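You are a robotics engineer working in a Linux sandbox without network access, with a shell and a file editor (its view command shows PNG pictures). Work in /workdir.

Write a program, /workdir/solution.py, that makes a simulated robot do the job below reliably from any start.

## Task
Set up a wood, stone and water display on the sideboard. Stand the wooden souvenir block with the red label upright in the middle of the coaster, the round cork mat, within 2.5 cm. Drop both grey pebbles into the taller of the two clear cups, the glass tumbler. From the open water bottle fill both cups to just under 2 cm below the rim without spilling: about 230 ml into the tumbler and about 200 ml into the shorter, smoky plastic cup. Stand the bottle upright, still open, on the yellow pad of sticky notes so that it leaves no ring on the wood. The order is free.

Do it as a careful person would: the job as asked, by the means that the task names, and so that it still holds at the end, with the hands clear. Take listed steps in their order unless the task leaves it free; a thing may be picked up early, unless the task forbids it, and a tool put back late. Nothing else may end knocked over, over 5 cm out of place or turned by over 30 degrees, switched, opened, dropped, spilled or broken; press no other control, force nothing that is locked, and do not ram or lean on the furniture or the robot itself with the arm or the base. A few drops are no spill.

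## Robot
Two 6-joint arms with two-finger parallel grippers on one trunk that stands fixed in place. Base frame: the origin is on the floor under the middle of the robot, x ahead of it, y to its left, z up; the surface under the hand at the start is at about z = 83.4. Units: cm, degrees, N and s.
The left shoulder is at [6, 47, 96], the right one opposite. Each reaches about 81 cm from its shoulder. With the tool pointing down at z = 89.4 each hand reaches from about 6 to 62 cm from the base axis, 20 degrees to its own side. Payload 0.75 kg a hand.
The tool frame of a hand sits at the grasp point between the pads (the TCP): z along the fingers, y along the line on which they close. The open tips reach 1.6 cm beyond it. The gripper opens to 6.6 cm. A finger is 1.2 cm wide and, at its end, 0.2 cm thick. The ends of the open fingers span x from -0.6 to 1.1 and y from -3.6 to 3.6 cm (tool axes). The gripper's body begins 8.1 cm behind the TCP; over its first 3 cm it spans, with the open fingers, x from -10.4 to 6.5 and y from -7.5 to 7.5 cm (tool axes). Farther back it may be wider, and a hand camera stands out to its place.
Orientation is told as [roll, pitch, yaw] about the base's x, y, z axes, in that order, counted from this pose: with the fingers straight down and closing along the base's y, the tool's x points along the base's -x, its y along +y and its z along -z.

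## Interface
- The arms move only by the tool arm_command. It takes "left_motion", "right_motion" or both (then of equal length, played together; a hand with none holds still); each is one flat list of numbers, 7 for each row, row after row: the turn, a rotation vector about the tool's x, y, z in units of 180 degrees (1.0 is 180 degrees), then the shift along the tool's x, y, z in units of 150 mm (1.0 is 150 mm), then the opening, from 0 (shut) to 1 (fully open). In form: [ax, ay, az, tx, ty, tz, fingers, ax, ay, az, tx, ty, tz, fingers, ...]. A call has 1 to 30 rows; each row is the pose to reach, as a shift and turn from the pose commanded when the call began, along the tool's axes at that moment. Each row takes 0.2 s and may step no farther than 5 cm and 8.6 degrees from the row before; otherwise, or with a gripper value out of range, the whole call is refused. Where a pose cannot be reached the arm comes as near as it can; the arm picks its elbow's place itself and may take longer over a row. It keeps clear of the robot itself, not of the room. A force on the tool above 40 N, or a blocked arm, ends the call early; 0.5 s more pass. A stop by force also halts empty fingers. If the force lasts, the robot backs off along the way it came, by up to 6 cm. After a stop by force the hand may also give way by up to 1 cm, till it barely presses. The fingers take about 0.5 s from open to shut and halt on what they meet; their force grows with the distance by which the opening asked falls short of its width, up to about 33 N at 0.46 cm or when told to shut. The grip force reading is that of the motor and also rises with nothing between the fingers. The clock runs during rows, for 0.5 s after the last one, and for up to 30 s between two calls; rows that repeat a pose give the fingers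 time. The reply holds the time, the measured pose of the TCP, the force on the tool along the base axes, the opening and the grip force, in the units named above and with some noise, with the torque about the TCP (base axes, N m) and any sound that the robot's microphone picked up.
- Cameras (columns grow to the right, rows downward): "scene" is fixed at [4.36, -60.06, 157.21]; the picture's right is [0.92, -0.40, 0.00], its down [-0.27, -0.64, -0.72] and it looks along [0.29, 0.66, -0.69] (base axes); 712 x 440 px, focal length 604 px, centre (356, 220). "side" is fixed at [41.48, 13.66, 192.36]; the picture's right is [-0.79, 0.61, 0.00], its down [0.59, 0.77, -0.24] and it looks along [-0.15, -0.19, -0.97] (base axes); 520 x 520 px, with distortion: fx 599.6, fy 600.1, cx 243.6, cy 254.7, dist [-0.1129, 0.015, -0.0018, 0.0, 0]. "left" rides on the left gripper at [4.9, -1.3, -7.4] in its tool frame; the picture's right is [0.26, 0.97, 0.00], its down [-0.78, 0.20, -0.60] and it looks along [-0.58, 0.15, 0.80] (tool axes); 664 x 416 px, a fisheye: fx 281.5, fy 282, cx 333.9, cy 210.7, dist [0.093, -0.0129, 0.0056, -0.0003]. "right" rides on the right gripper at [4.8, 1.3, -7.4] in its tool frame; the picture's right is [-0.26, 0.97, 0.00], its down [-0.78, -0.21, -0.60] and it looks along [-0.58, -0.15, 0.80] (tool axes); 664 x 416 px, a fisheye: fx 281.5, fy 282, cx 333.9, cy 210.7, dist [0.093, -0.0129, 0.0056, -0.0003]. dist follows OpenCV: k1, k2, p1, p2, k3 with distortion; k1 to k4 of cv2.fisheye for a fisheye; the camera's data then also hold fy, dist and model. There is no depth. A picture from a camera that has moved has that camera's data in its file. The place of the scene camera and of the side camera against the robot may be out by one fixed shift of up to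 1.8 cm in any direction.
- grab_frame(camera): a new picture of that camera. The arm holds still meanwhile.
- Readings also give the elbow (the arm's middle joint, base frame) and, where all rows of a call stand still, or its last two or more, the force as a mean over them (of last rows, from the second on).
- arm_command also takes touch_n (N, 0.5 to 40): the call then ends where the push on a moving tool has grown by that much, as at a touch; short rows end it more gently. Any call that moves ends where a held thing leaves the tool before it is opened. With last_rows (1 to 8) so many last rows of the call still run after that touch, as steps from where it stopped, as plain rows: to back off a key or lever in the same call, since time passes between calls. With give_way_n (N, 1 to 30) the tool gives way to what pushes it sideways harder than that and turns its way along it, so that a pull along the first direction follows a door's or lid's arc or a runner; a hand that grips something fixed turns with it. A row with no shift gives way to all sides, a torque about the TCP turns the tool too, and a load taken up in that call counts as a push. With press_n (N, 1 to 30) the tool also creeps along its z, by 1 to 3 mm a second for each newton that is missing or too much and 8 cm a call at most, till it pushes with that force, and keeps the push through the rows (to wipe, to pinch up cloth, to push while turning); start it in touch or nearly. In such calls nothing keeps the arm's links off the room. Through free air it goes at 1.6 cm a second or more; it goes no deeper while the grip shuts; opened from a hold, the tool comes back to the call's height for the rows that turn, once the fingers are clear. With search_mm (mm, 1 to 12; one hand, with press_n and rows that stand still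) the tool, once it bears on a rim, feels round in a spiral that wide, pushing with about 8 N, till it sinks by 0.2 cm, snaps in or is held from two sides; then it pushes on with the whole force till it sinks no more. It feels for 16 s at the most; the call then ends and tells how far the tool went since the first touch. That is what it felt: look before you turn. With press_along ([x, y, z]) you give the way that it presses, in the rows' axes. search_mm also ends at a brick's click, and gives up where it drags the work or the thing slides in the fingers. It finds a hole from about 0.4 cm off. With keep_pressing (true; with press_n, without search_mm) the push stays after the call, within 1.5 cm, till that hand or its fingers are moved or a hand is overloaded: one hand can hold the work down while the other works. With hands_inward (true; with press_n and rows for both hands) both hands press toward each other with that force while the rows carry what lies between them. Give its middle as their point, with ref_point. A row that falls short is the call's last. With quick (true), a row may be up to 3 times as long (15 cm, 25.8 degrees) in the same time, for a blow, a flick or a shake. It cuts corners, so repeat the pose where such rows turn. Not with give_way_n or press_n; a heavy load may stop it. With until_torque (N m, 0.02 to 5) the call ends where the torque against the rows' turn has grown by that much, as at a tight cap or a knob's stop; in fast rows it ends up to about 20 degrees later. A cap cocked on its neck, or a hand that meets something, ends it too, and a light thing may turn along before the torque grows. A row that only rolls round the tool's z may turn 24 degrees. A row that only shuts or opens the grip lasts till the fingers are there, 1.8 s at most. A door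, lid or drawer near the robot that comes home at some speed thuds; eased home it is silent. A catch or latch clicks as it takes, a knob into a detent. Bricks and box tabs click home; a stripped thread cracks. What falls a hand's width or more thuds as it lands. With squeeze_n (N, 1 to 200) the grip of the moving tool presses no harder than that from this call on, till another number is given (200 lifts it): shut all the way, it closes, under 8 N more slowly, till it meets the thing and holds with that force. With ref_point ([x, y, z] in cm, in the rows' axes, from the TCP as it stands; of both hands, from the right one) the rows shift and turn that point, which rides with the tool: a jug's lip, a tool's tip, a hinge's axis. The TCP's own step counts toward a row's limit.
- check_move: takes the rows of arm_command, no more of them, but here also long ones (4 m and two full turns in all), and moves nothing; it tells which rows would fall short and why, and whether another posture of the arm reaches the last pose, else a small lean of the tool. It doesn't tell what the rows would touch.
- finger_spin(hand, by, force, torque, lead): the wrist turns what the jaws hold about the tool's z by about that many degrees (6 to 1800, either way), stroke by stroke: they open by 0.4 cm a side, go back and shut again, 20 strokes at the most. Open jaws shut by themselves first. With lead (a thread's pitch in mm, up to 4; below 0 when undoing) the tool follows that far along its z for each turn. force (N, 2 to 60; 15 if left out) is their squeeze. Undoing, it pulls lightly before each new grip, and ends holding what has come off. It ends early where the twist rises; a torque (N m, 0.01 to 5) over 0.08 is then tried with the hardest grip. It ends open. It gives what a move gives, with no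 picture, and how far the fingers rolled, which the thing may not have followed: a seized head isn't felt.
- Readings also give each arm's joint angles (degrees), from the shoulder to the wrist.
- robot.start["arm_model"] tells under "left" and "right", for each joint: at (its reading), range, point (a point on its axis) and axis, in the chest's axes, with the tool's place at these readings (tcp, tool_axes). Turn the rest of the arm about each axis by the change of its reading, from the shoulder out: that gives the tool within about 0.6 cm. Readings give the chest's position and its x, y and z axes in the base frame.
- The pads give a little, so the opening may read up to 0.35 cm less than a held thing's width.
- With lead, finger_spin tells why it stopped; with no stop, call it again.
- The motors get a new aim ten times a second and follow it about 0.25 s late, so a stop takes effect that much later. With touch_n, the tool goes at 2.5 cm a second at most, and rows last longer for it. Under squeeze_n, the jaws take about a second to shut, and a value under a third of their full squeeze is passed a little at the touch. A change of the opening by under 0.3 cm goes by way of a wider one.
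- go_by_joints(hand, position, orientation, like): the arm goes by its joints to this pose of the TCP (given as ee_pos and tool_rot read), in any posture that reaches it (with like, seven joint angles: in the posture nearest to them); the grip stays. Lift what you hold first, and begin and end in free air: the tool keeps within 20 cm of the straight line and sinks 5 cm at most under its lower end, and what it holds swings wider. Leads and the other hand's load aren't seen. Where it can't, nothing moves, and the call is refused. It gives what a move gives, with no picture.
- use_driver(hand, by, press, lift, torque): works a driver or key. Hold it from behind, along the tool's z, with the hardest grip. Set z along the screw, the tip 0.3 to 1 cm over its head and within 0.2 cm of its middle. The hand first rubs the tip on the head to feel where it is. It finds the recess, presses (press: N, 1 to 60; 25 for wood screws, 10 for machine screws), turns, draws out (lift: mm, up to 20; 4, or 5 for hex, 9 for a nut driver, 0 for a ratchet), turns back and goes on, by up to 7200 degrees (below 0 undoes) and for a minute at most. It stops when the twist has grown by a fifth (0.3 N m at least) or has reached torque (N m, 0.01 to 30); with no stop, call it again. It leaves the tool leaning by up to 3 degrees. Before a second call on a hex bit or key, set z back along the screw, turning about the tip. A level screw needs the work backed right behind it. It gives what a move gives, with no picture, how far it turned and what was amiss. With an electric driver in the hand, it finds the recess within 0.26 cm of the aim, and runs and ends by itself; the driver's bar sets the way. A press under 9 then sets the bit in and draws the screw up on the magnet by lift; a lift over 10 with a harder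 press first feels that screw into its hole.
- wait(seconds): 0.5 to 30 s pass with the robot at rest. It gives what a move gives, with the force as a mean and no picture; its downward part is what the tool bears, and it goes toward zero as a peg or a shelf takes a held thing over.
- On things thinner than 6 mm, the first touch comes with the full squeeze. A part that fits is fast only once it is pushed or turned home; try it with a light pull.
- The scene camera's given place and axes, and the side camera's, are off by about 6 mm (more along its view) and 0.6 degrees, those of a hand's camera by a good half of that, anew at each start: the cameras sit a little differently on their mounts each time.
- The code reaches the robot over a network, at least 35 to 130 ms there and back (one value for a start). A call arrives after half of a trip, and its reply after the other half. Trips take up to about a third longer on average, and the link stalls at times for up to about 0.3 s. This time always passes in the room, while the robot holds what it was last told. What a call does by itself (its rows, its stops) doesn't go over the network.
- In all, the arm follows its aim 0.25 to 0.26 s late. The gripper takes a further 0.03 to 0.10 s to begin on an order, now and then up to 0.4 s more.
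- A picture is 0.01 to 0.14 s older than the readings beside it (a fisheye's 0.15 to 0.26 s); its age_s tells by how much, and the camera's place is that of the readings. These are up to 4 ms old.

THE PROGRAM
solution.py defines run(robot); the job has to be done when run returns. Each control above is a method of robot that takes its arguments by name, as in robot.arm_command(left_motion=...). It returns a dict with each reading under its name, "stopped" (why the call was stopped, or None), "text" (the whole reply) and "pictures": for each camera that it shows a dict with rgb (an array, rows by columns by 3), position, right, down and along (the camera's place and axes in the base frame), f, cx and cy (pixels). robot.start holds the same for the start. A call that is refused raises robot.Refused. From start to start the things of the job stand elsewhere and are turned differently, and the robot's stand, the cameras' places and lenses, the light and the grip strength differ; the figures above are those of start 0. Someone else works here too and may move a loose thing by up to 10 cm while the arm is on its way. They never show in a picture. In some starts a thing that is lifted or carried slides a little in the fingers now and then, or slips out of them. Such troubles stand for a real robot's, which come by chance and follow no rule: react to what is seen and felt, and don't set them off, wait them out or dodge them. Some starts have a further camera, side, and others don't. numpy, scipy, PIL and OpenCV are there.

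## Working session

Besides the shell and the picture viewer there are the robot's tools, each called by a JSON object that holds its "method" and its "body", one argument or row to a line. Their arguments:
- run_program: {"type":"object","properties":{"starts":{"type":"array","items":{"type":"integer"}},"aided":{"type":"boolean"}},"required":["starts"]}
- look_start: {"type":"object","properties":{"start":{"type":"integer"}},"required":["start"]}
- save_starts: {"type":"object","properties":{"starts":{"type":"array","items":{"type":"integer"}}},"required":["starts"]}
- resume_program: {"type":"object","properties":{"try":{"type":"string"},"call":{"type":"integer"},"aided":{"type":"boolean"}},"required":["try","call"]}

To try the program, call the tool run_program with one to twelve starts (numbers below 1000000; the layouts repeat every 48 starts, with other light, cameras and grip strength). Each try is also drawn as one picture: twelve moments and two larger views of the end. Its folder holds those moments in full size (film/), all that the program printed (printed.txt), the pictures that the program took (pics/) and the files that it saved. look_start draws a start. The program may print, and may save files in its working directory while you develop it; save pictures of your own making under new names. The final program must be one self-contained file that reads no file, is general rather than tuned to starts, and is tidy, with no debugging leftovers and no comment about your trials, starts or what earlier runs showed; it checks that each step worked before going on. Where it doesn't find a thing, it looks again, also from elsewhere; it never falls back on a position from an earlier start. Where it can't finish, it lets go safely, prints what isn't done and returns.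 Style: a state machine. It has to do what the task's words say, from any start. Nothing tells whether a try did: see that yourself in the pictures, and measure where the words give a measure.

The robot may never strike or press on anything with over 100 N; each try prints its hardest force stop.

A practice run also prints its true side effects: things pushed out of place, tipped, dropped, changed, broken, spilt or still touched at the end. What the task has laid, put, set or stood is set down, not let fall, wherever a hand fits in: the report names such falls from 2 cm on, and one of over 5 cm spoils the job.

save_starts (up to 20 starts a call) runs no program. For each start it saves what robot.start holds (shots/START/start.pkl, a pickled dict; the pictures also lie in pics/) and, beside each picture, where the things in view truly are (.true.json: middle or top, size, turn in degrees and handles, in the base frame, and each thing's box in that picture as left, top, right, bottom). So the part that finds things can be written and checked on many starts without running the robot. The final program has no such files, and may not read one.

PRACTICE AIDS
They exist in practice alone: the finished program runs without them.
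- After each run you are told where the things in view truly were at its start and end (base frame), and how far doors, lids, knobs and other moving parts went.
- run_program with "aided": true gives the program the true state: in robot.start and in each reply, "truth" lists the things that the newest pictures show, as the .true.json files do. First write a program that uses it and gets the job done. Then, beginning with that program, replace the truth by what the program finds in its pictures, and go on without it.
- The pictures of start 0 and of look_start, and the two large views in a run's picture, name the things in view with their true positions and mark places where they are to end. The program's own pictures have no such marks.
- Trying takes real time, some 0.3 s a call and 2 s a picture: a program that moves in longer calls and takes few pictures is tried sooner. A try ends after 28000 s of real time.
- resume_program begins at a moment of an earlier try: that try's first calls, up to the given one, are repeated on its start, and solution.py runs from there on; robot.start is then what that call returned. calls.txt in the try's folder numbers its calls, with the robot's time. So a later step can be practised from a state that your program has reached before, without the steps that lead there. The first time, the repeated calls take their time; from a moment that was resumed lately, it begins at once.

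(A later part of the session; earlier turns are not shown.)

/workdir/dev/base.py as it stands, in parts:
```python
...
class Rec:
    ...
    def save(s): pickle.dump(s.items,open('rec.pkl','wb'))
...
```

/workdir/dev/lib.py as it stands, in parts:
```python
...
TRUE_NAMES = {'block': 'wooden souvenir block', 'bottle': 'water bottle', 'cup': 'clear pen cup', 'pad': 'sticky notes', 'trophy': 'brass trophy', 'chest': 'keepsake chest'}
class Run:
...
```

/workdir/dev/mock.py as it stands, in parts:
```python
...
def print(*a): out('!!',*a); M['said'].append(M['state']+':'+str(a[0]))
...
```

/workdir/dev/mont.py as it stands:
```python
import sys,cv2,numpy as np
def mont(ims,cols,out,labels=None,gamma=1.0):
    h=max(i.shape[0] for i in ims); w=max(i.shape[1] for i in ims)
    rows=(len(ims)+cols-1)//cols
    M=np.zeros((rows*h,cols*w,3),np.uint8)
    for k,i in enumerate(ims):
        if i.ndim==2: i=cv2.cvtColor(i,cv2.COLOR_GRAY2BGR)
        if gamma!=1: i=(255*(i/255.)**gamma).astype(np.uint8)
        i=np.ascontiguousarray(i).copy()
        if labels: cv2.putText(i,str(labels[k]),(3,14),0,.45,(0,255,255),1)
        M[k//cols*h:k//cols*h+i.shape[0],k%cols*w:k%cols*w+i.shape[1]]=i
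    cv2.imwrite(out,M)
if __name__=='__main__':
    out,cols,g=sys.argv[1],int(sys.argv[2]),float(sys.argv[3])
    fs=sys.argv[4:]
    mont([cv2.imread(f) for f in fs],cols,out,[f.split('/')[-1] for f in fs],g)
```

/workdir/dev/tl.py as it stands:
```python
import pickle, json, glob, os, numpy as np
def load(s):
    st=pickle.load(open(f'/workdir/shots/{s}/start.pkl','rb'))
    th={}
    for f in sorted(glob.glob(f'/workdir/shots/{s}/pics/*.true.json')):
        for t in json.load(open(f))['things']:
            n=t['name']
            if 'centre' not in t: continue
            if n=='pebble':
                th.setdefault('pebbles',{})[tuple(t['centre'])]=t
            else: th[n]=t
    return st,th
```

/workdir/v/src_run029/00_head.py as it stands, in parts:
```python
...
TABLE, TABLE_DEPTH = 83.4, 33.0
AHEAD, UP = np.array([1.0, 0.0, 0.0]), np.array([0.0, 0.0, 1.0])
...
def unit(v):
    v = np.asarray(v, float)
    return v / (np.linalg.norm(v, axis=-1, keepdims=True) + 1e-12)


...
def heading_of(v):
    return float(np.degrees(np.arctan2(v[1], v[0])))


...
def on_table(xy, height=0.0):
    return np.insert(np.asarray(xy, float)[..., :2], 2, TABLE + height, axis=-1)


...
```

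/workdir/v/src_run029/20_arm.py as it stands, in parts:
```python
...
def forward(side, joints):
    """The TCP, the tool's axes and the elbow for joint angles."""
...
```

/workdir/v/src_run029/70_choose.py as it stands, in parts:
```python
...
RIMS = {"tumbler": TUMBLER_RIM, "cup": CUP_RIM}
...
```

View /workdir/v/a.png

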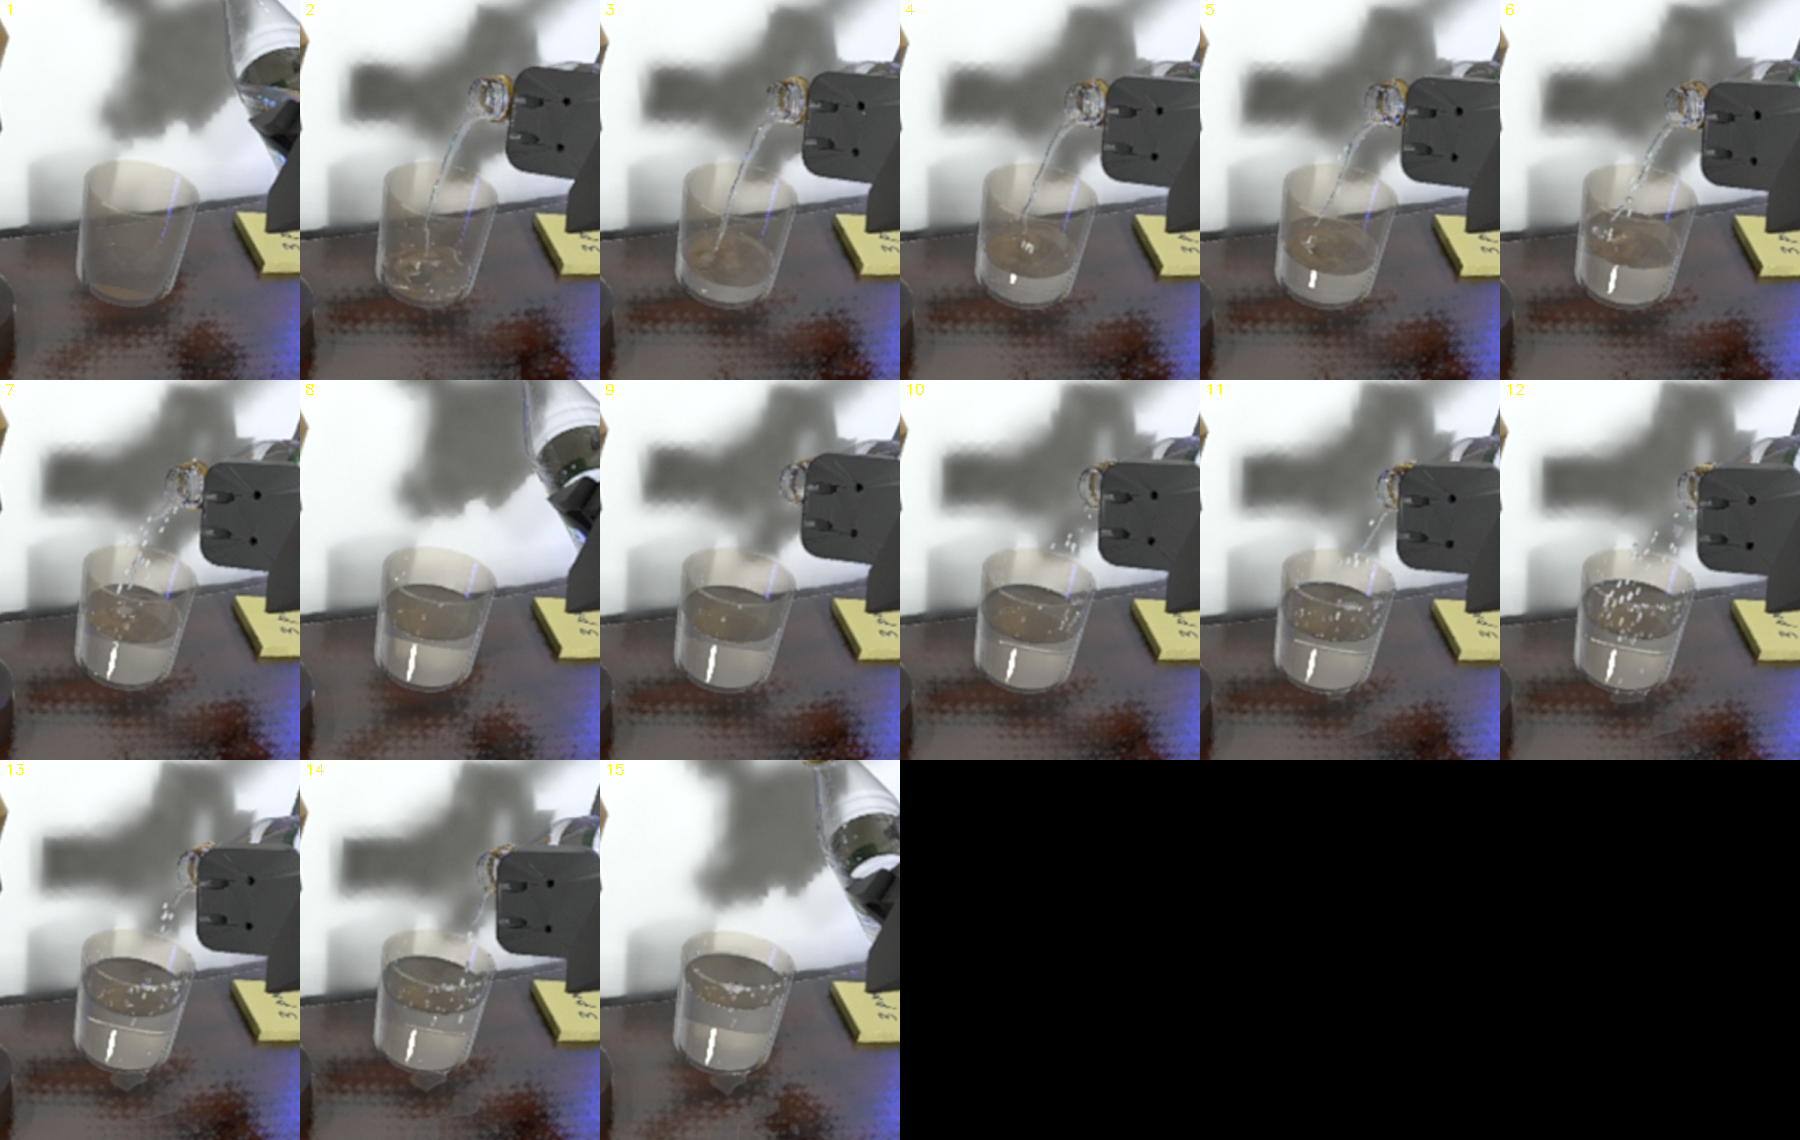

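```bash
cd /workdir && cat dev/wrap.py; cat dev/lib.py; cat dev/t62.py; grep -l "lip\|mouth" dev/t*.py; ls runs/028_start186 runs/026_start163
```

```text
# ======== DEV WRAPPER (not part of the final program)
import pickle, time, traceback
np.set_printoptions(precision=2, suppress=True, linewidth=200)
LOG = dict(views=[], events=[], moves=[])
DEV = dict(state=None, truth=None, job=None, calls=0, last={})
TRUE_NAMES = {'block': 'wooden souvenir block', 'bottle': 'water bottle', 'cup': 'clear pen cup', 'pad': 'sticky notes', 'trophy': 'brass trophy', 'chest': 'keepsake chest'}
def _out(*a):
    with open('dev.txt', 'a') as f: print('%3d %5.1f' % (DEV['calls'], max(h.time for h in DEV['job'].hands) if DEV['job'] else 0), *a, file=f)
def _true(name, near):
    c = [t for t in DEV['truth'] or [] if t['name'] == TRUE_NAMES.get(name, kind_of(name)) and 'centre' in t]
    if not c: return None
    t = min(c, key=lambda t: flat_distance(t['centre'], near)); p = np.array(t['centre'][:2] + [t['foot_top_z'][0]], float)
    if name == 'block': p += about(2, np.radians(t['yaw'] + 90)) @ [0, .9, 0]
    return p, t
class _Robot:
    def __init__(s, r): s.r = r; s.start = r.start; s.Refused = r.Refused; DEV['truth'] = r.start.get('truth')
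    def __getattr__(s, n):
        def call(**k):
            rep = getattr(s.r, n)(**k); DEV['calls'] += 1
            if n == 'grab_frame':
                DEV['truth'] = rep.get('truth'); DEV['pic'] = DEV.get('pic', -1) + 1
                for t in DEV['truth'] or []:
                    if 'size' in t and 'centre' in t:
                        key = t['name'] + str(round(max(t['size'][:2]), 0) if t['name'] == 'pebble' else ''); old = DEV['last'].get(key)
                        held = any(h.load and TRUE_NAMES.get(h.load, kind_of(h.load)) == t['name'] for h in DEV['job'].hands)
                        if old and not held and np.linalg.norm(np.subtract(old, t['centre'])) > .25: _out('   TRUTH MOVED', key, old, '->', t['centre'], 'tilt', t['tilt'])
                        DEV['last'][key] = t['centre']
            else:
                extra = [l for l in rep['text'].split('\n') if l.strip() and not l.startswith(('left_', 'right_', 'chest', 't:', 'right joints', 'left joints'))]
                if extra or rep['stopped']: _out('   TEXT', rep['stopped'], extra)
            return rep
        return call
def _wrap(cls, name, after=None, before=None):
    f = getattr(cls, name)
    def g(*a, **k):
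        if before: before(*a, **k)
        r = f(*a, **k)
        if after: after(r, *a, **k)
        return r
    g.__name__ = name; setattr(cls, name, g)
def _state(n):
    def b(job): DEV['state'] = n; DEV['job'] = job; _out('==', n, job.task)
    _wrap(Job, n, before=b)
for _n in 'survey recover pick_block place_block pick_pebble pinch_pebble drop_pebble check_pebble pick_bottle aim_bottle pour check_level place_bottle check_stand put_back finish'.split():
    if hasattr(Job, _n): _state(_n)
def _view(v, hand, pic):
    job = DEV['job']; v.number = len(LOG['views']); DEV['views'] = DEV.get('views', []) + [v] if DEV['state'] == 'survey' else DEV.get('views', [])
    LOG['views'].append(dict(side=v.side, joints=v.joints, mount=dict(v.mount.__dict__), width=hand.width, offsets=hand.offsets.copy(), pic=DEV.get('pic', -1), state=DEV['state'], task=job.task,
        truth=DEV['truth'], places={k: p.copy() for k, p in job.scene.places.items()}, t=max(h.time for h in job.hands), call=DEV['calls'], loads={h.side: (h.load, h.grip, h.joints) for h in job.hands}))
_wrap(Hand, 'view_of', _view)
def _survey(r, S, views):
    DEV.pop('found')
    for v in views: LOG['views'][v.number].update(place=v.camera.place, axes=v.camera.axes)
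    o = ''
    for n, p in S.places.items():
        t = [e for w in LOG['views'] for e in w['truth'] or []]; keep = DEV['truth']; DEV['truth'] = t; t = _true(n, p); DEV['truth'] = keep
        o += ' %s %.2f%s' % (n, SHAPES[kind_of(n)].likeness(views, p[None], .16)[0], (p[:2] - t[0][:2]).round(1) if t else '@%s' % p[:2].round(1))
    _out('  ', o[:170]); _out('  ', o[170:]); _out('   offsets', [np.degrees(h.offsets).round(1) for h in DEV['job'].hands])
_wrap(Scene, 'survey', _survey)
_wrap(Scene, 'candidates', lambda r, *a, **k: DEV.update(found=(DEV.get('found', '') if DEV['state'] != 'survey' else '') + ''.join(' %.2f%s' % (s, p.round(1)) for s, p in r[:3]) + ';'))
def _spot(r, S, name, view, pose=None, **k):
    t = _true(name, S.places[name]); LOG['events'].append(dict(kind='spot', name=name, view=view.number, result=r))
    _out('   spot', name, 'v%d' % view.number, view.side, 'range %.0f' % np.linalg.norm(view.camera.place - on_table(S.places[name])), 'scores', np.array(DEV['scores'][-5:]),
         *(('err', r[0] - t[0]) if r and t else ('at', r[0], 'by', r[0] - S.frame(name)[0]) if r else ('NONE',)), *(('yaw %.0f tilt %.1f' % (heading_of(r[1][:, 0]), tilt_of(r[1])),) if r else ()))
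_wrap(Shape, 'likeness', lambda r, *a, **k: DEV.update(scores=DEV.get('scores', [])[-4:] + [r[0]]) if len(r) == 1 else None)
def _refind(r, S, name, views, reach, *a, **k):
    t = _true(name, S.places[name]); _out('   refind', name, [v.number for v in views], DEV.pop('found'), '->', *r, 'truth', t and t[0])
_wrap(Scene, 'refind', _refind)
_wrap(Scene, 'spot', _spot)
def _cmd(hand, *a, **k): pass
_command = Hand.command
def command(hand, aims, **k):
    try: return _command(hand, aims, **k)
    finally: LOG['moves'].append(dict(side=hand.side, call=DEV['calls'], t=hand.time, state=DEV['state'], aim=hand.aim.copy(), readings=hand.readings.copy(), target=hand.target.copy(), offsets=hand.offsets.copy(), width=hand.width, force=hand.force, rows=len(aims)))
Hand.command = command
def _err(hand): return 'err %s %.1fdeg F %s w %.2f' % (hand.pose[0] - hand.goal[0], np.degrees(np.linalg.norm(turn_of(hand.pose[1] @ hand.goal[1].T))), hand.force.round(0), hand.width)
for _n in ('touch_down', 'grasp', 'release'):
    _wrap(Hand, _n, lambda r, hand, *a, _n=_n, **k: _out('  ', _n, hand.side, _err(hand), *(('above %s' % (hand.pose[0] - a[0]),) if _n == 'touch_down' else ())))
_wrap(Hand, 'shift', lambda r, hand, by, **k: _out('   shift', by, by @ hand.pose[1], _err(hand)) if 'pebble' in DEV['state'] else None)
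def _held(r, hand, view):
    g, s = DEV['grip'], hand.grip; o, ax = hand.held_pose(); t = _true(hand.load, o); mid = o + ax @ ([0, 0, 10.65] if hand.load == 'bottle' else [0, -.9, 6.25])
    LOG['events'].append(dict(kind='held', name=hand.load, view=view.number, grip=g, seen=s, frame=(o, ax)))
    _out('   held v%d' % view.number, np.array(DEV['scores'][-5:]), 'change', g[1].T @ (s[0] - g[0]), np.degrees(turn_of(g[1].T @ s[1])).round(1), 'tilt %.1f' % tilt_of(ax), 'w %.2f' % hand.width, *(('true tilt', t[1]['tilt'], 'centre err', mid - t[1]['centre']) if t else ()))
_wrap(Hand, 'check_grip', _held, lambda hand, view: DEV.update(grip=hand.grip))
_wrap(Scene, 'pebbles_inside', lambda r, S, view: _out('   inside v%d' % view.number, r))
def _gauge(r, G, name, view, origin, axes): LOG['events'].append(dict(kind='gauge', name=name, view=view.number, origin=origin, axes=axes))
_wrap(Gauge, '__init__', _gauge)
def _weigh(r, W, name, levels, scores, calm):
    h = DEV['job'].right; t = _true('bottle', h.pose[0])
    _out('   level v%d' % (len(LOG['views']) - 1), 'tilt %.1f' % tilt_of(h.held_pose()[1]), t[1]['tilt'] if t else '', 'peak %.2f (%.2f)' % (levels[np.argmax(scores)], scores.max()), 'est %.2f+-%.2f' % (level_of(name, np.median(W.poured[name])), level_of(name, W.poured[name]).std()), 'bias %.1f ease %.0f content %.0f' % (W.bias.mean(), W.ease.mean(), W.content.mean()), 'prior %.2f' % DEV['prior'], 'calm' if calm else '')
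    LOG['events'].append(dict(kind='weigh', name=name, view=len(LOG['views']) - 1))
_wrap(Water, 'weigh', _weigh, lambda W, name, *a, **k: DEV.update(prior=level_of(name, np.median(W.poured[name]))))
_wrap(Water, 'run', lambda r, W, name, *a: LOG['events'].append(dict(kind='run', name=name, args=a, t=DEV['job'].right.time)))
_or = Choice.or_trouble
def or_trouble(c, what): _out('   choice', what, 'cost %.1f' % c.cost, np.round(c.values, 2), 'q', np.degrees(c.joints[0]).round(0)); return _or(c, what)
Choice.or_trouble = or_trouble
_print = print
def print(*a, **k):
    _print(*a, **k)
    if 'file' not in k: _out('!!', *a)
def run(robot):
    t0 = time.time()
    try: Job(_Robot(robot)).run()
    except Exception: print(traceback.format_exc())
    finally:
        pickle.dump(LOG, open('log.pkl', 'wb')); _out('real %.0f s, cpu %.0f s, pictures %d' % (time.time() - t0, time.process_time(), len(LOG['views'])))
import sys,glob,pickle,json,os,time
sys.path.insert(0,'/workdir/dev')
exec(''.join(open(f).read() for f in sorted(glob.glob('/workdir/src/*.py'))))
from mont import mont
from tl import load
np.set_printoptions(precision=2,suppress=True,linewidth=170)
def reading_axes(a): return Rotation.from_euler('xyz',a,degrees=True).as_matrix()@TOOL_DOWN
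def given_mount(st,h):
    C=Camera(st['pictures'][h]); Rt=reading_axes(st[h+'_tool_rot'])
    return C.posed(Rt.T@(C.place-st[h+'_ee_pos']),Rt.T@C.axes)
def load_survey(d):
    rec=pickle.load(open(d+'/rec.pkl','rb')); st=rec[0]
    for h in('left','right'):
        j=json.load(open(f'{d}/pics/000_{h}.json')); j['rgb']=cv2.imread(f'{d}/pics/000_{h}.png')[:,:,::-1]; st['pictures'][h]=j
    return st,rec
def truth_of(s):
    _,th=load(s%48); return th
def draw(im,uv,col=(0,0,255),k=1):
    for u,v in np.reshape(uv,(-1,2)):
        if 0<=(u+.5)*k<im.shape[1]-1 and 0<=(v+.5)*k<im.shape[0]-1: im[int((v+.5)*k),int((u+.5)*k)]=col
def survey_views(d,skip=('rshut','r7','r8','l3','l4')):
    st,rec=load_survey(d); V=[]
    for h in('right','left'):
        m=given_mount(st,h); Ps=[(r['pictures'][h],r['extra']['tag']) for r in rec[1:] if h in r['pictures'] and r['extra']['tag'] not in skip]
        c=calibrate_mount(m,[p['rgb'] for p,_ in Ps[:2]]); mask=finger_mask(c,6.6,4)
        for p,tag in Ps+[(st['pictures'][h],h[0]+'s')]:
            C=Camera(p); Rt=C.axes@m.axes.T; tcp=C.place-Rt@m.place
            v=View(h,inverse(h,tcp,Rt,1)[0],c,np.ascontiguousarray(p['rgb']),mask); v.tag=tag; V.append(v)
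    return V
def ortho(V,P,stat=np.nanmedian):
    import warnings; warnings.simplefilter('ignore'); S=[]
    for v in V:
        uv=v.camera.pixels(P); im=sample(v.rgb[:,:,::-1].astype(np.float32),uv); im[~v.shows(uv)|(np.linalg.norm(P-v.camera.place,axis=-1)>60)]=np.nan; S.append(im)
    return np.nan_to_num(stat(S,0)).astype(np.uint8)
def cached_views(s):
    V=[]
    for side,j,md,rgb,mask,p,a,tag in pickle.load(open(f'/workdir/v/views{s}.pkl','rb')):
        m=Camera.__new__(Camera); m.__dict__.update(md); v=View(side,j,m,rgb,mask); v.camera=v.camera.posed(p,a); v.tag=tag
        v.tool=a@m.axes.T; v.tcp=p-v.tool@m.place; V.append(v)
    return V
LAY=pickle.load(open('/workdir/v/layouts.pkl','rb'))
def ticks(im,k,r0,c0,step=1):
    im=np.ascontiguousarray(im)
    for i in np.arange(r0%(k*step),im.shape[0],k*step):
        for j in np.arange(c0%(k*step),im.shape[1],k*step):
            cv2.circle(im,(int(j),int(i)),1+(i==r0 or j==c0),(0,255,0),-1) if (i==r0 or j==c0 or ((i-r0)%(5*k)==0 and (j-c0)%(5*k)==0)) else im.__setitem__((int(i),int(j)),(0,255,0))
    return im
def true_places(s):
    l=LAY[s%48]; P={n:np.r_[l[n],0] for n in('coaster','tumbler','cup','bottle','pad','lid','chest') if np.isfinite(l[n]).all()}
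    P['block']=np.r_[l['block']+[0,.9],0]; P['pad'][2]=np.radians(l['padyaw']); P['trophy']=np.r_[l['chest']+[-.7,-15.7],0]; P['wall']=np.array([l['chest'][0]+8.3,0,0])
    for i,p in enumerate(l['pebbles']): P[f'pebble {i+1}']=np.r_[p[0],0]
    return P
def wo(P,*n): return {k:v for k,v in P.items() if k not in n}
TRUE_NAMES = {'block': 'wooden souvenir block', 'bottle': 'water bottle', 'cup': 'clear pen cup', 'pad': 'sticky notes', 'trophy': 'brass trophy', 'chest': 'keepsake chest'}
class Run:
    def __init__(s,d):
        s.d=d=glob.glob('/workdir/runs/'+d)[0]; s.log=pickle.load(open(d+'/log.pkl','rb')); s.recs=s.log['views']; s.start=int(d.split('start')[1]); s.name=d.split('/')[-1]
        s.files=[f for f in sorted(glob.glob(d+'/pics/*.png')) if not os.path.basename(f).startswith('000')]; s.events=s.log['events']
    def view(s,i):
        r=s.recs[i]; f=s.files[r['pic']] if r['pic']>=0 else s.d+'/pics/000_%s.png'%r['side']
        m=Camera.__new__(Camera); m.__dict__.update(r['mount'])
        v=View(r['side'],r['joints'],m,np.ascontiguousarray(cv2.imread(f)[:,:,::-1]),finger_mask(m,r['width'],4)); v.locate(r['offsets']); v.rec=r; v.number=i
        if 'place' in r: v.camera=v.camera.posed(r['place'],r['axes']); v.tool=r['axes']@m.axes.T; v.tcp=r['place']-v.tool@m.place
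        return v
    def survey(s): return [s.view(i) for i,r in enumerate(s.recs) if 'place' in r]
def true_frame(v,name,near=None):
    c=[t for t in v.rec['truth'] or [] if t['name']==TRUE_NAMES.get(name,kind_of(name)) and 'centre' in t]
    if not c: return None
    near=v.rec['places'].get(name,c[0]['centre']) if near is None else near
    t=min(c,key=lambda t:flat_distance(t['centre'],near)); p=np.array(t['centre'][:2]+[t['foot_top_z'][0]],float); a=about(2,np.radians(t['yaw']+90*(name=='block')))
    if name=='block': p+=a@[0,.9,0]
    return p,a
def overlay(v,name=None,frame=None,im=None,col=(0,255,0),k=1):
    if im is None:
        im=(255*(v.rgb[:,:,::-1]/255.)**.75).astype(np.uint8); im=cv2.resize(im,None,fx=k,fy=k,interpolation=cv2.INTER_CUBIC)
    if name and frame:
        cam=v.within(*frame).camera; P,T,seen=SHAPES[kind_of(name)].contours(np.zeros((1,3)),cam.place); uv=cam.pixels(P[0][seen[0]])
        for p in uv[v.shows(uv)]: cv2.circle(im,tuple(int((c+.5)*k) for c in p),1,col,-1)
    return im
# tilt and model trace of a pour: RUN name
exec(open('/workdir/dev/t43.py').read().split("if __name__")[0])
R=Run(sys.argv[1]); W=Water()
for e in R.events:
    if e['kind']=='gauge': G=Gauge(e['name'],R.view(e['view']),e['origin'],e['axes']); W.doubt_tilt()
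    if e['kind']=='run':
        W.run(e['name'],*e['args'])
        if e['name']==sys.argv[2]: print('t %.1f tilt %.1f -> %.1f in %.2f s  flow %.1f poured %.0f level %.2f'%(e['t'],*e['args'][0],e['args'][1],W.flows(e['args'][0][1]).mean(),np.median(W.poured[e['name']]),level_of(e['name'],np.median(W.poured[e['name']]))))
    if e['kind']=='weigh':
        w=R.view(e['view']); s=G.scores(w,room_of(w)); W.weigh(e['name'],G.levels,s,tilt_of(forward('right',w.rec['loads']['right'][2])[1]@w.rec['loads']['right'][1][1])<55)
        if e['name']==sys.argv[2]: print('      v%d peak %.2f (%.2f) est %.2f bias %.1f+-%.1f'%(e['view'],G.levels[np.argmax(s)],s.max(),level_of(e['name'],np.median(W.poured[e['name']])),W.bias.mean(),W.bias.std()))
dev/t23.py
dev/t27.py
dev/t28.py
dev/t29.py
dev/t30.py
dev/t32.py
dev/t33.py
dev/t34.py
dev/t43.py
dev/t57.py
dev/t58.py
dev/t71.py
dev/t8.py
runs/026_start163:
calls.txt
dev.txt
film
film.png
log.pkl
pics
printed.txt
solution.py

runs/028_start186:
calls.txt
dev.txt
film
film.png
log.pkl
pics
printed.txt
solution.py
```

```bash
cd /workdir && cat dev/t71.py; cat dev/t57.py | head -30; python - <<'EOF'
exec(open('/workdir/dev/lib.py').read())
R=Run('028_start186')
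for r in R.recs:
    if r['state']=='pour':
        print([t for t in r['truth'] if t['name'] in('water bottle','clear pen cup','tumbler')]); break
EOF
grep -n "choice pour" runs/02[678]*/dev.txt | cut -c1-120
```

```text
import sys,re; sys.path.insert(0,'dev')
from lib import *
for d in sorted(glob.glob('runs/0[12]*_start*')):
    if not os.path.exists(d+'/dev.txt'): continue
    L=open(d+'/dev.txt').read().split('\n')
    hits=[i for i,l in enumerate(L) if 'TEXT' in l and 'left the tool' in l or 'slipped out' in l]
    if not hits: continue
    log=pickle.load(open(d+'/log.pkl','rb'))
    for i in hits:
        call=int(L[i].split()[0]); print('==',d[5:],L[i][:90],'thud' in L[i])
        gr=[l for l in L[:i] if ' grasp ' in l and 'choice' not in l][-1]; print('   ',gr[:110])
        for m in log.get('moves',[]):
            if call-1<=m['call']<=call and 'offsets' in m:
                p,ax,_=forward(m['side'],m['readings']+m['offsets']); print('    ',m['call'],'%.1f'%m['t'],m['state'],p.round(1),'z',ax[:,2].round(1),'y',ax[:,1].round(1),m['rows'],'w',m['width'])
        P=log['views'][-1]['places']; print('     edge',P['wall'][0]-33 if 'wall' in P else None,'tumbler',P['tumbler'][:2].round(1),[l[14:110] for l in L[i:i+14] if 'TRUTH MOVED' in l][:1])
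# block flip margin in surveys
exec(open('/workdir/dev/lib.py').read())
S=SHAPES['block']
for d in sorted(glob.glob('runs/01[35-9]_*')):
    if not os.path.exists(d+'/log.pkl') or not os.path.exists(d+'/pics'): continue
    R=Run(d.split('/')[1]); V=R.survey()
    if not V: continue
    p=[r for r in R.recs if 'block' in r['places']][0]['places']['block']; o=''
    for yaw in(0,np.pi):
        P=np.r_[p[:2],yaw]+grid(span(.6,.15),span(.6,.15),S.wobble); s=S.likeness(V,P,.16); b=P[np.argmax(s)][None]
        P2=np.r_[p[:2],yaw]+grid(span(1.5,.5),span(1.5,.5),[0.]);
        o+=' | all %.2f edge %.2f con %.2f coarse %.2f'%(s.max(),S.likeness(V,b,.16,0)[0],S.likeness(V,b,.16,1)[0],S.likeness(V,P2,.38).max())
    print(R.name,p.round(1),o)
[{'name': 'tumbler', 'centre': [30.2, -17.7, 88.0], 'size': [8.0, 7.8, 9.2], 'yaw': -85.0, 'tilt': 0, 'foot_top_z': [83.4, 92.6]}, {'name': 'water bottle', 'centre': [27.1, -29.4, 95.0], 'size': [6.4, 6.4, 21.3], 'yaw': -46.0, 'tilt': 74, 'foot_top_z': [88.0, 102.0]}, {'name': 'clear pen cup', 'centre': [50.2, -27.2, 87.2], 'size': [7.6, 7.4, 7.5], 'yaw': -34.0, 'tilt': 0, 'foot_top_z': [83.4, 91.0]}]
runs/026_start163/dev.txt:71:164 241.8    choice pour into the tumbler cost 0.7 [ 90.  -90.    1.2] q [ 67.   6. 147.  8
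runs/026_start163/dev.txt:92:226 309.6    choice pour into the cup cost 1.3 [ 97.5 -78.    1.2] q [ 36.  15. 124.  44. -
runs/026_start164/dev.txt:69:180 250.1    choice pour into the tumbler cost 0.8 [ 75.  -78.    1.2] q [ 62.  14. 122. -8
runs/026_start164/dev.txt:93:251 316.8    choice pour into the cup cost 1.1 [ 90.  -78.    1.2] q [  36.   37.   83. -10
runs/026_start165/dev.txt:72:174 252.3    choice pour into the tumbler cost 0.8 [ 67.5 -78.    1.2] q [ 84.  17. 114. -5
runs/026_start165/dev.txt:97:244 321.5    choice pour into the cup cost 0.8 [ 67.5 -78.    1.2] q [ 56.  44.  66. -70.  
runs/026_start165/dev.txt:112:265 352.2    choice pour into the cup cost 0.9 [ 67.5 -78.    1.2] q [ 56.  44.  64. -70. 
runs/026_start166/dev.txt:81:188 254.6    choice pour into the tumbler cost 0.8 [ 75.  -78.    1.2] q [ 79.   1. 136. -6
runs/026_start166/dev.txt:104:254 318.8    choice pour into the cup cost 2.1 [ 97.5 -78.    1.2] q [ 45.  16. 111. -91. 
runs/026_start167/dev.txt:71:165 238.6    choice pour into the tumbler cost 0.8 [ 82.5 -78.    1.2] q [ 82.   9. 125. -6
runs/026_start167/dev.txt:95:234 303.4    choice pour into the cup cost 1.9 [ 82.5 -78.    1.2] q [ 48.  28.  95. -83.  
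runs/026_start168/dev.txt:72:164 222.6    choice pour into the tumbler cost 0.8 [ 75.  -78.    1.2] q [ 66.   7. 126. -7
runs/026_start168/dev.txt:96:233 287.4    choice pour into the cup cost 1.9 [ 90.  -78.    1.2] q [ 43.  30.  89. -83.  
runs/026_start169/dev.txt:82:195 280.1    choice pour into the tumbler cost 0.8 [ 75.  -78.    1.2] q [ 67.  10. 124. -7
runs/026_start169/dev.txt:107:267 350.5    choice pour into the cup cost 4.1 [ 90.  -78.    2.5] q [ 44.  21. 103. -89. 
runs/026_start170/dev.txt:86:179 258.3    choice pour into the tumbler cost 0.8 [ 82.5 -78.    1.2] q [ 80.  -4. 151.  9
runs/026_start170/dev.txt:109:244 322.8    choice pour into the cup cost 0.7 [ 97.5 -90.    1.2] q [ 35.  18. 126.  45. 
runs/027_start171/dev.txt:91:185 253.9    choice pour into the tumbler cost 0.6 [127.5 -90.    1.2] q [ 30.   2. 153.   
runs/027_start171/dev.txt:114:252 319.6    choice pour into the cup cost 2.5 [105.  -65.    1.2] q [ 31.   9. 123.  19. 
runs/027_start172/dev.txt:75:171 243.0    choice pour into the tumbler cost 0.9 [ 82.5 -78.    1.2] q [ 69.   3. 134. -7
runs/027_start172/dev.txt:98:238 308.9    choice pour into the cup cost 0.5 [ 90.  -90.    1.2] q [  35.   19.  116. -11
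runs/027_start173/dev.txt:83:185 270.1    choice pour into the tumbler cost 1.0 [105.  -78.    1.2] q [ 52. -12. 151.  7
runs/027_start173/dev.txt:104:247 336.6    choice pour into the cup cost 2.1 [105.  -78.    1.2] q [  41.   15.  113.   
runs/027_start174/dev.txt:73:167 239.8    choice pour into the tumbler cost 0.9 [ 97.5 -78.    1.2] q [ 58. -10. 149. -9
runs/027_start174/dev.txt:95:233 307.5    choice pour into the cup cost 0.9 [ 97.5 -78.    1.2] q [  36.   10.  123. -11
runs/027_start175/dev.txt:73:177 247.6    choice pour into the tumbler cost 0.6 [ 90.  -90.    1.2] q [ 75.  17. 128. -9
runs/027_start175/dev.txt:97:246 317.9    choice pour into the cup cost 0.8 [ 90.  -78.    1.2] q [  44.   28.   99. -10
runs/027_start176/dev.txt:88:195 288.1    choice pour into the tumbler cost 0.8 [ 82.5 -78.    1.2] q [ 80.   6. 134.  9
runs/027_start176/dev.txt:112:261 357.0    choice pour into the cup cost 1.1 [ 97.5 -78.    1.2] q [ 47.  17. 111.  69. 
runs/027_start177/dev.txt:74:175 234.3    choice pour into the tumbler cost 0.7 [ 90.  -90.    1.2] q [ 72.   6. 147.  8
runs/027_start177/dev.txt:99:247 300.6    choice pour into the cup cost 0.9 [ 90.  -78.    1.2] q [ 40.  12. 127.  58. -
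runs/027_start178/dev.txt:72:172 239.7    choice pour into the tumbler cost 0.7 [ 90.  -90.    1.2] q [ 83.  14. 133.  9
runs/027_start178/dev.txt:95:237 303.9    choice pour into the cup cost 0.6 [ 97.5 -90.    1.2] q [ 47.  24. 115.  60. -
runs/028_start179/dev.txt:74:164 237.7    choice pour into the tumbler cost 1.0 [ 97.5 -78.    1.2] q [ 58.  -6. 143. -9
runs/028_start179/dev.txt:97:231 304.8    choice pour into the cup cost 1.4 [ 90.  -78.    1.2] q [ 43.  21. 105. -88.  
runs/028_start180/dev.txt:115:237 349.5    choice pour into the tumbler cost 0.8 [ 90.  -78.    1.2] q [ 59.  -6. 150.  
runs/028_start180/dev.txt:137:300 416.6    choice pour into the cup cost 2.1 [ 90.  -65.    1.2] q [ 32.   3. 130.  57. 
runs/028_start181/dev.txt:90:205 298.9    choice pour into the tumbler cost 0.6 [ 90.  -90.    1.2] q [ 68.  21. 121. -9
runs/028_start181/dev.txt:116:280 373.6    choice pour into the cup cost 1.1 [ 90.  -78.    1.2] q [  44.   19.  112. -1
runs/028_start182/dev.txt:76:171 250.8    choice pour into the tumbler cost 0.8 [ 90.  -78.    1.2] q [ 77.   9. 132.  8
runs/028_start182/dev.txt:98:231 310.4    choice pour into the cup cost 1.5 [ 97.5 -78.    1.2] q [ 51.  27. 101.  72. -
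runs/028_start183/dev.txt:84:182 259.3    choice pour into the tumbler cost 1.0 [ 82.5 -78.    1.2] q [ 75.   1. 135. -7
runs/028_start183/dev.txt:108:249 325.3    choice pour into the cup cost 0.8 [ 67.5 -78.    1.2] q [ 50.  30.  90. -74. 
runs/028_start183/dev.txt:120:266 351.6    choice pour into the cup cost 0.8 [ 67.5 -78.    1.2] q [ 50.  31.  87. -71. 
runs/028_start184/dev.txt:73:174 248.2    choice pour into the tumbler cost 0.8 [ 67.5 -78.    1.2] q [ 84.  15. 116. -5
runs/028_start184/dev.txt:99:247 318.1    choice pour into the cup cost 1.2 [ 97.5 -90.    1.2] q [  45.   18.  117. -10
runs/028_start185/dev.txt:75:170 246.0    choice pour into the tumbler cost 0.8 [ 82.5 -78.    1.2] q [ 79.  14. 118. -7
runs/028_start185/dev.txt:98:238 312.0    choice pour into the cup cost 1.7 [105.  -78.    1.2] q [ 52.  22. 105. -95.  
runs/028_start186/dev.txt:101:213 306.4    choice pour into the tumbler cost 0.8 [ 75.  -78.    1.2] q [ 80.  -0. 137. -
runs/028_start186/dev.txt:125:282 372.0    choice pour into the cup cost 0.5 [ 82.5 -90.    1.2] q [  33.   10.  131. -1
```

```bash
cd /workdir && cat > dev/t81.py <<'EOF'
# true lip against the cup's middle during pours (along the way, across it, over the rim)
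exec(open('/workdir/dev/lib.py').read())
import re
rows=[]
for d in sorted(sum((glob.glob('runs/'+a) for a in sys.argv[1:]),[])):
    R=Run(d.split('/')[1]); L=open(d+'/dev.txt').read()
    ways={n:np.array(v.split(),float) for n,v in re.findall(r'choice pour into the (\w+) cost \S+ \[([^\]]*)\]',L)}
    for name in ways:
        w=np.radians(ways[name][0]); F=np.array([[np.cos(w),np.sin(w),0],[-np.sin(w),np.cos(w),0],[0,0,1]]); part=0; out={}
        for r in R.recs:
            if r['task']!=name: continue
            if r['state']=='check_level': part+=1
            if r['state']!='pour': continue
            b=[t for t in r['truth'] if t['name']=='water bottle' and 'centre' in t]; c=[t for t in r['truth'] if t['name']==TRUE_NAMES.get(name,name) and 'centre' in t]
            if not b or not c: continue
            load,grip,q=r['loads']['right']; tcp,tool,_=forward('right',q); o,ax=tcp+tool@grip[0],tool@grip[1]; z=ax[:,2]
            t=np.radians(b[0]['tilt']); h=unit(z*[1,1,0]); zt=h*np.sin(t)+UP*np.cos(t)
            down=h*np.cos(t)-UP*np.sin(t)
            lip=np.array(b[0]['centre'])+10.65*zt+1.1*down; lipr=o+21.3*z+1.1*down
            cup=np.r_[c[0]['centre'][:2],TABLE+RIMS[name][0]]; cupr=on_table(r['places'][name],RIMS[name][0])
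            out.setdefault(part,[]).append(np.r_[F@(lip-cup),F@(lipr-cupr),F@(lip-lipr),F@(cupr-cup),b[0]['tilt'],heading_of(z)-ways[name][0]])
        for part,v in out.items():
            v=np.array(v); m=v.mean(0); rows.append(np.r_[name=='cup',part,m,v[:,:2].min(0),v[:,:2].max(0)])
            if len(sys.argv)<4: print(d[-3:],name[:3],part,'true',m[:3].round(1),'read',m[3:6].round(1),'arm err',m[6:9].round(1),'cup err',m[9:11].round(1),'tilt %.0f az %.1f'%tuple(m[12:14]))
rows=np.array(rows); np.save('v/lips.npy',rows)
for c in(0,1):
    for p in(0,1):
        v=rows[(rows[:,0]==c)&((rows[:,1]>0)==p)]
        print('cup' if c else 'tum',p,len(v),'mean',v[:,2:16].mean(0).round(1),'\n       sd',v[:,2:16].std(0).round(1),'min',v[:,16:18].min(0),'max',v[:,18:20].max(0))
EOF
python dev/t81.py '026*' '027*' '028*'; python dev/t81.py '028*' | head -40
```

```text
tum 0 24 mean [-1.8  0.1  3.8 -1.7 -0.   3.9 -0.   0.1 -0.1  0.   0.   0.  80.7 -0. ] 
       sd [0.2 0.3 0.2 0.  0.  0.1 0.4 0.5 0.2 0.3 0.4 0.  0.4 0. ] min [-2.5  -0.37] max [-1.3   0.71]
tum 1 24 mean [-1.8  0.2  3.5 -1.7 -0.   3.6 -0.1  0.2 -0.2  0.   0.   0.  85.3  0. ] 
       sd [0.3 0.3 0.2 0.  0.  0.1 0.3 0.5 0.2 0.3 0.4 0.  0.4 0.1] min [-2.4  -0.41] max [-1.29  0.65]
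cup 0 24 mean [-1.9  0.   3.2 -1.7  0.   3.3 -0.   0.2 -0.1 -0.1 -0.1  0.  91.2  0. ] 
       sd [0.4 0.3 0.5 0.  0.  0.3 0.4 0.5 0.3 0.3 0.4 0.  0.5 0. ] min [-2.45 -0.53] max [-0.69  0.64]
cup 1 24 mean [-1.9  0.   3.4 -1.7 -0.   3.5 -0.1  0.2 -0.1 -0.1 -0.1  0.  94.3 -0. ] 
       sd [0.4 0.3 0.5 0.1 0.  0.3 0.5 0.5 0.4 0.3 0.4 0.  0.5 0.1] min [-2.69 -0.6 ] max [-0.67  0.6 ]
179 tum 0 true [-2.   0.5  3.6] read [-1.8  0.   4. ] arm err [-0.7  0.5 -0.4] cup err [ 0.5 -0. ] tilt 80 az 0.0
179 tum 1 true [-1.9  0.5  3.4] read [-1.7 -0.   3.7] arm err [-0.7  0.5 -0.3] cup err [ 0.5 -0. ] tilt 85 az 0.0
179 cup 0 true [-2.1  0.4  2.9] read [-1.7  0.   3.2] arm err [-0.8  0.4 -0.4] cup err [ 0.4 -0. ] tilt 91 az 0.0
179 cup 1 true [-2.1  0.4  3. ] read [-1.7 -0.   3.5] arm err [-0.9  0.4 -0.5] cup err [ 0.4 -0. ] tilt 94 az 0.1
180 tum 0 true [-2.   0.   3.6] read [-1.7  0.   3.9] arm err [-0.1 -0.2 -0.3] cup err [-0.2  0.2] tilt 82 az -0.0
180 tum 1 true [-2.  -0.   3.2] read [-1.8 -0.   3.5] arm err [-0.1 -0.2 -0.3] cup err [-0.2  0.2] tilt 86 az -0.0
180 cup 0 true [-2.3 -0.1  3.1] read [-1.8 -0.   3.3] arm err [-0.2 -0.2 -0.3] cup err [-0.3  0.1] tilt 91 az -0.1
180 cup 1 true [-2.3 -0.1  3.1] read [-1.8 -0.1  3.5] arm err [-0.2 -0.2 -0.4] cup err [-0.3  0.1] tilt 94 az -0.2
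181 tum 0 true [-1.9  0.2  3.3] read [-1.8 -0.   3.9] arm err [ 0.3  0.1 -0.6] cup err [-0.4  0. ] tilt 81 az -0.1
181 tum 1 true [-2.1  0.4  3.2] read [-1.7 -0.   3.6] arm err [-0.   0.4 -0.4] cup err [-0.4  0. ] tilt 85 az 0.1
181 cup 0 true [-2.  -0.5  2.5] read [-1.7 -0.   3.1] arm err [ 0.4  0.1 -0.6] cup err [-0.6 -0.6] tilt 91 az 0.0
181 cup 1 true [-1.9 -0.5  3.1] read [-1.7 -0.   3.5] arm err [ 0.4  0.1 -0.5] cup err [-0.6 -0.6] tilt 94 az -0.0
182 tum 0 true [-2.4  0.5  3.7] read [-1.8  0.   3.8] arm err [-0.8  0.8 -0.1] cup err [ 0.2 -0.3] tilt 81 az -0.0
182 tum 1 true [-2.4  0.6  3.3] read [-1.8  0.   3.4] arm err [-0.8  0.9 -0.1] cup err [ 0.2 -0.3] tilt 86 az 0.1
182 cup 0 true [-2.4  0.6  3.2] read [-1.7  0.   3.2] arm err [-0.8  0.8 -0. ] cup err [ 0.2 -0.3] tilt 91 az 0.1
182 cup 1 true [-2.3  0.6  3.5] read [-1.7  0.   3.5] arm err [-0.8  0.8  0. ] cup err [ 0.2 -0.3] tilt 94 az 0.1
183 tum 0 true [-1.5 -0.   3.9] read [-1.7  0.   4. ] arm err [-0.1 -0.3 -0.1] cup err [0.3 0.2] tilt 80 az 0.0
183 tum 1 true [-1.5 -0.1  3.6] read [-1.7  0.   3.8] arm err [-0.  -0.3 -0.1] cup err [0.3 0.2] tilt 85 az 0.0
183 cup 0 true [-1.5 -0.2  3.2] read [-1.7 -0.   3.4] arm err [ 0.  -0.3 -0.2] cup err [0.2 0.1] tilt 91 az 0.0
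183 cup 1 true [-1.5 -0.1  3.4] read [-1.7  0.   3.5] arm err [ 0.  -0.3 -0.1] cup err [0.2 0.1] tilt 94 az 0.1
184 tum 0 true [-1.7  0.4  4.1] read [-1.7 -0.   3.9] arm err [0.4 0.2 0.2] cup err [-0.4  0.2] tilt 81 az 0.0
184 tum 1 true [-1.7  0.4  3.9] read [-1.7  0.   3.7] arm err [0.4 0.2 0.2] cup err [-0.4  0.2] tilt 85 az 0.0
184 cup 0 true [-1.8 -0.1  3.4] read [-1.8  0.   3.1] arm err [ 0.3 -0.2  0.3] cup err [-0.3  0. ] tilt 92 az 0.0
184 cup 1 true [-1.8 -0.1  3.9] read [-1.7 -0.   3.5] arm err [ 0.3 -0.1  0.3] cup err [-0.3  0. ] tilt 95 az -0.1
185 tum 0 true [-1.8 -0.   3.8] read [-1.7 -0.   4. ] arm err [ 0.1  0.6 -0.2] cup err [-0.2 -0.6] tilt 80 az -0.1
185 tum 1 true [-1.9 -0.1  3.5] read [-1.8 -0.   3.7] arm err [ 0.1  0.5 -0.2] cup err [-0.2 -0.6] tilt 85 az -0.1
185 cup 0 true [-2.  -0.   3.1] read [-1.7 -0.   3.3] arm err [ 0.4  0.6 -0.2] cup err [-0.7 -0.5] tilt 92 az -0.0
185 cup 1 true [-2.   0.1  3.2] read [-1.8  0.   3.5] arm err [ 0.4  0.6 -0.3] cup err [-0.7 -0.5] tilt 95 az 0.1
186 tum 0 true [-1.5 -0.1  3.9] read [-1.8  0.   4. ] arm err [ 0.3  0.1 -0. ] cup err [-0.  -0.2] tilt 80 az 0.0
186 tum 1 true [-1.5 -0.1  3.6] read [-1.7  0.   3.6] arm err [ 0.3  0.1 -0.1] cup err [-0.  -0.2] tilt 85 az 0.0
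186 cup 0 true [-1.7  0.3  3. ] read [-1.8  0.   3.1] arm err [ 0.3  0.4 -0.1] cup err [-0.3 -0.1] tilt 92 az -0.0
186 cup 1 true [-1.7  0.3  3.4] read [-1.7 -0.   3.5] arm err [ 0.3  0.4 -0.1] cup err [-0.3 -0.1] tilt 94 az -0.1
tum 0 8 mean [-1.8  0.2  3.7 -1.7  0.   3.9 -0.1  0.2 -0.2 -0.  -0.1  0.  80.8 -0. ] 
       sd [0.3 0.2 0.2 0.  0.  0.1 0.4 0.3 0.2 0.3 0.3 0.  0.6 0. ] min [-2.5  -0.15] max [-1.37  0.63]
tum 1 8 mean [-1.9  0.2  3.5 -1.7 -0.   3.6 -0.1  0.3 -0.2 -0.  -0.1  0.  85.4  0. ] 
       sd [0.3 0.3 0.2 0.  0.  0.1 0.4 0.4 0.2 0.3 0.3 0.  0.4 0. ] min [-2.4  -0.13] max [-1.38  0.62]
cup 0 8 mean [-2.   0.   3.  -1.7  0.   3.2 -0.   0.2 -0.2 -0.2 -0.2  0.  91.4  0. ] 
       sd [0.3 0.3 0.2 0.  0.  0.1 0.5 0.4 0.2 0.4 0.3 0.  0.4 0. ] min [-2.45 -0.53] max [-1.42  0.63]
cup 1 8 mean [-2.   0.   3.3 -1.7 -0.   3.5 -0.1  0.2 -0.2 -0.2 -0.2  0.  94.3 -0. ] 
       sd [0.3 0.3 0.3 0.  0.  0.  0.5 0.4 0.3 0.4 0.3 0.  0.4 0.1] min [-2.35 -0.6 ] max [-1.43  0.6 ]
```

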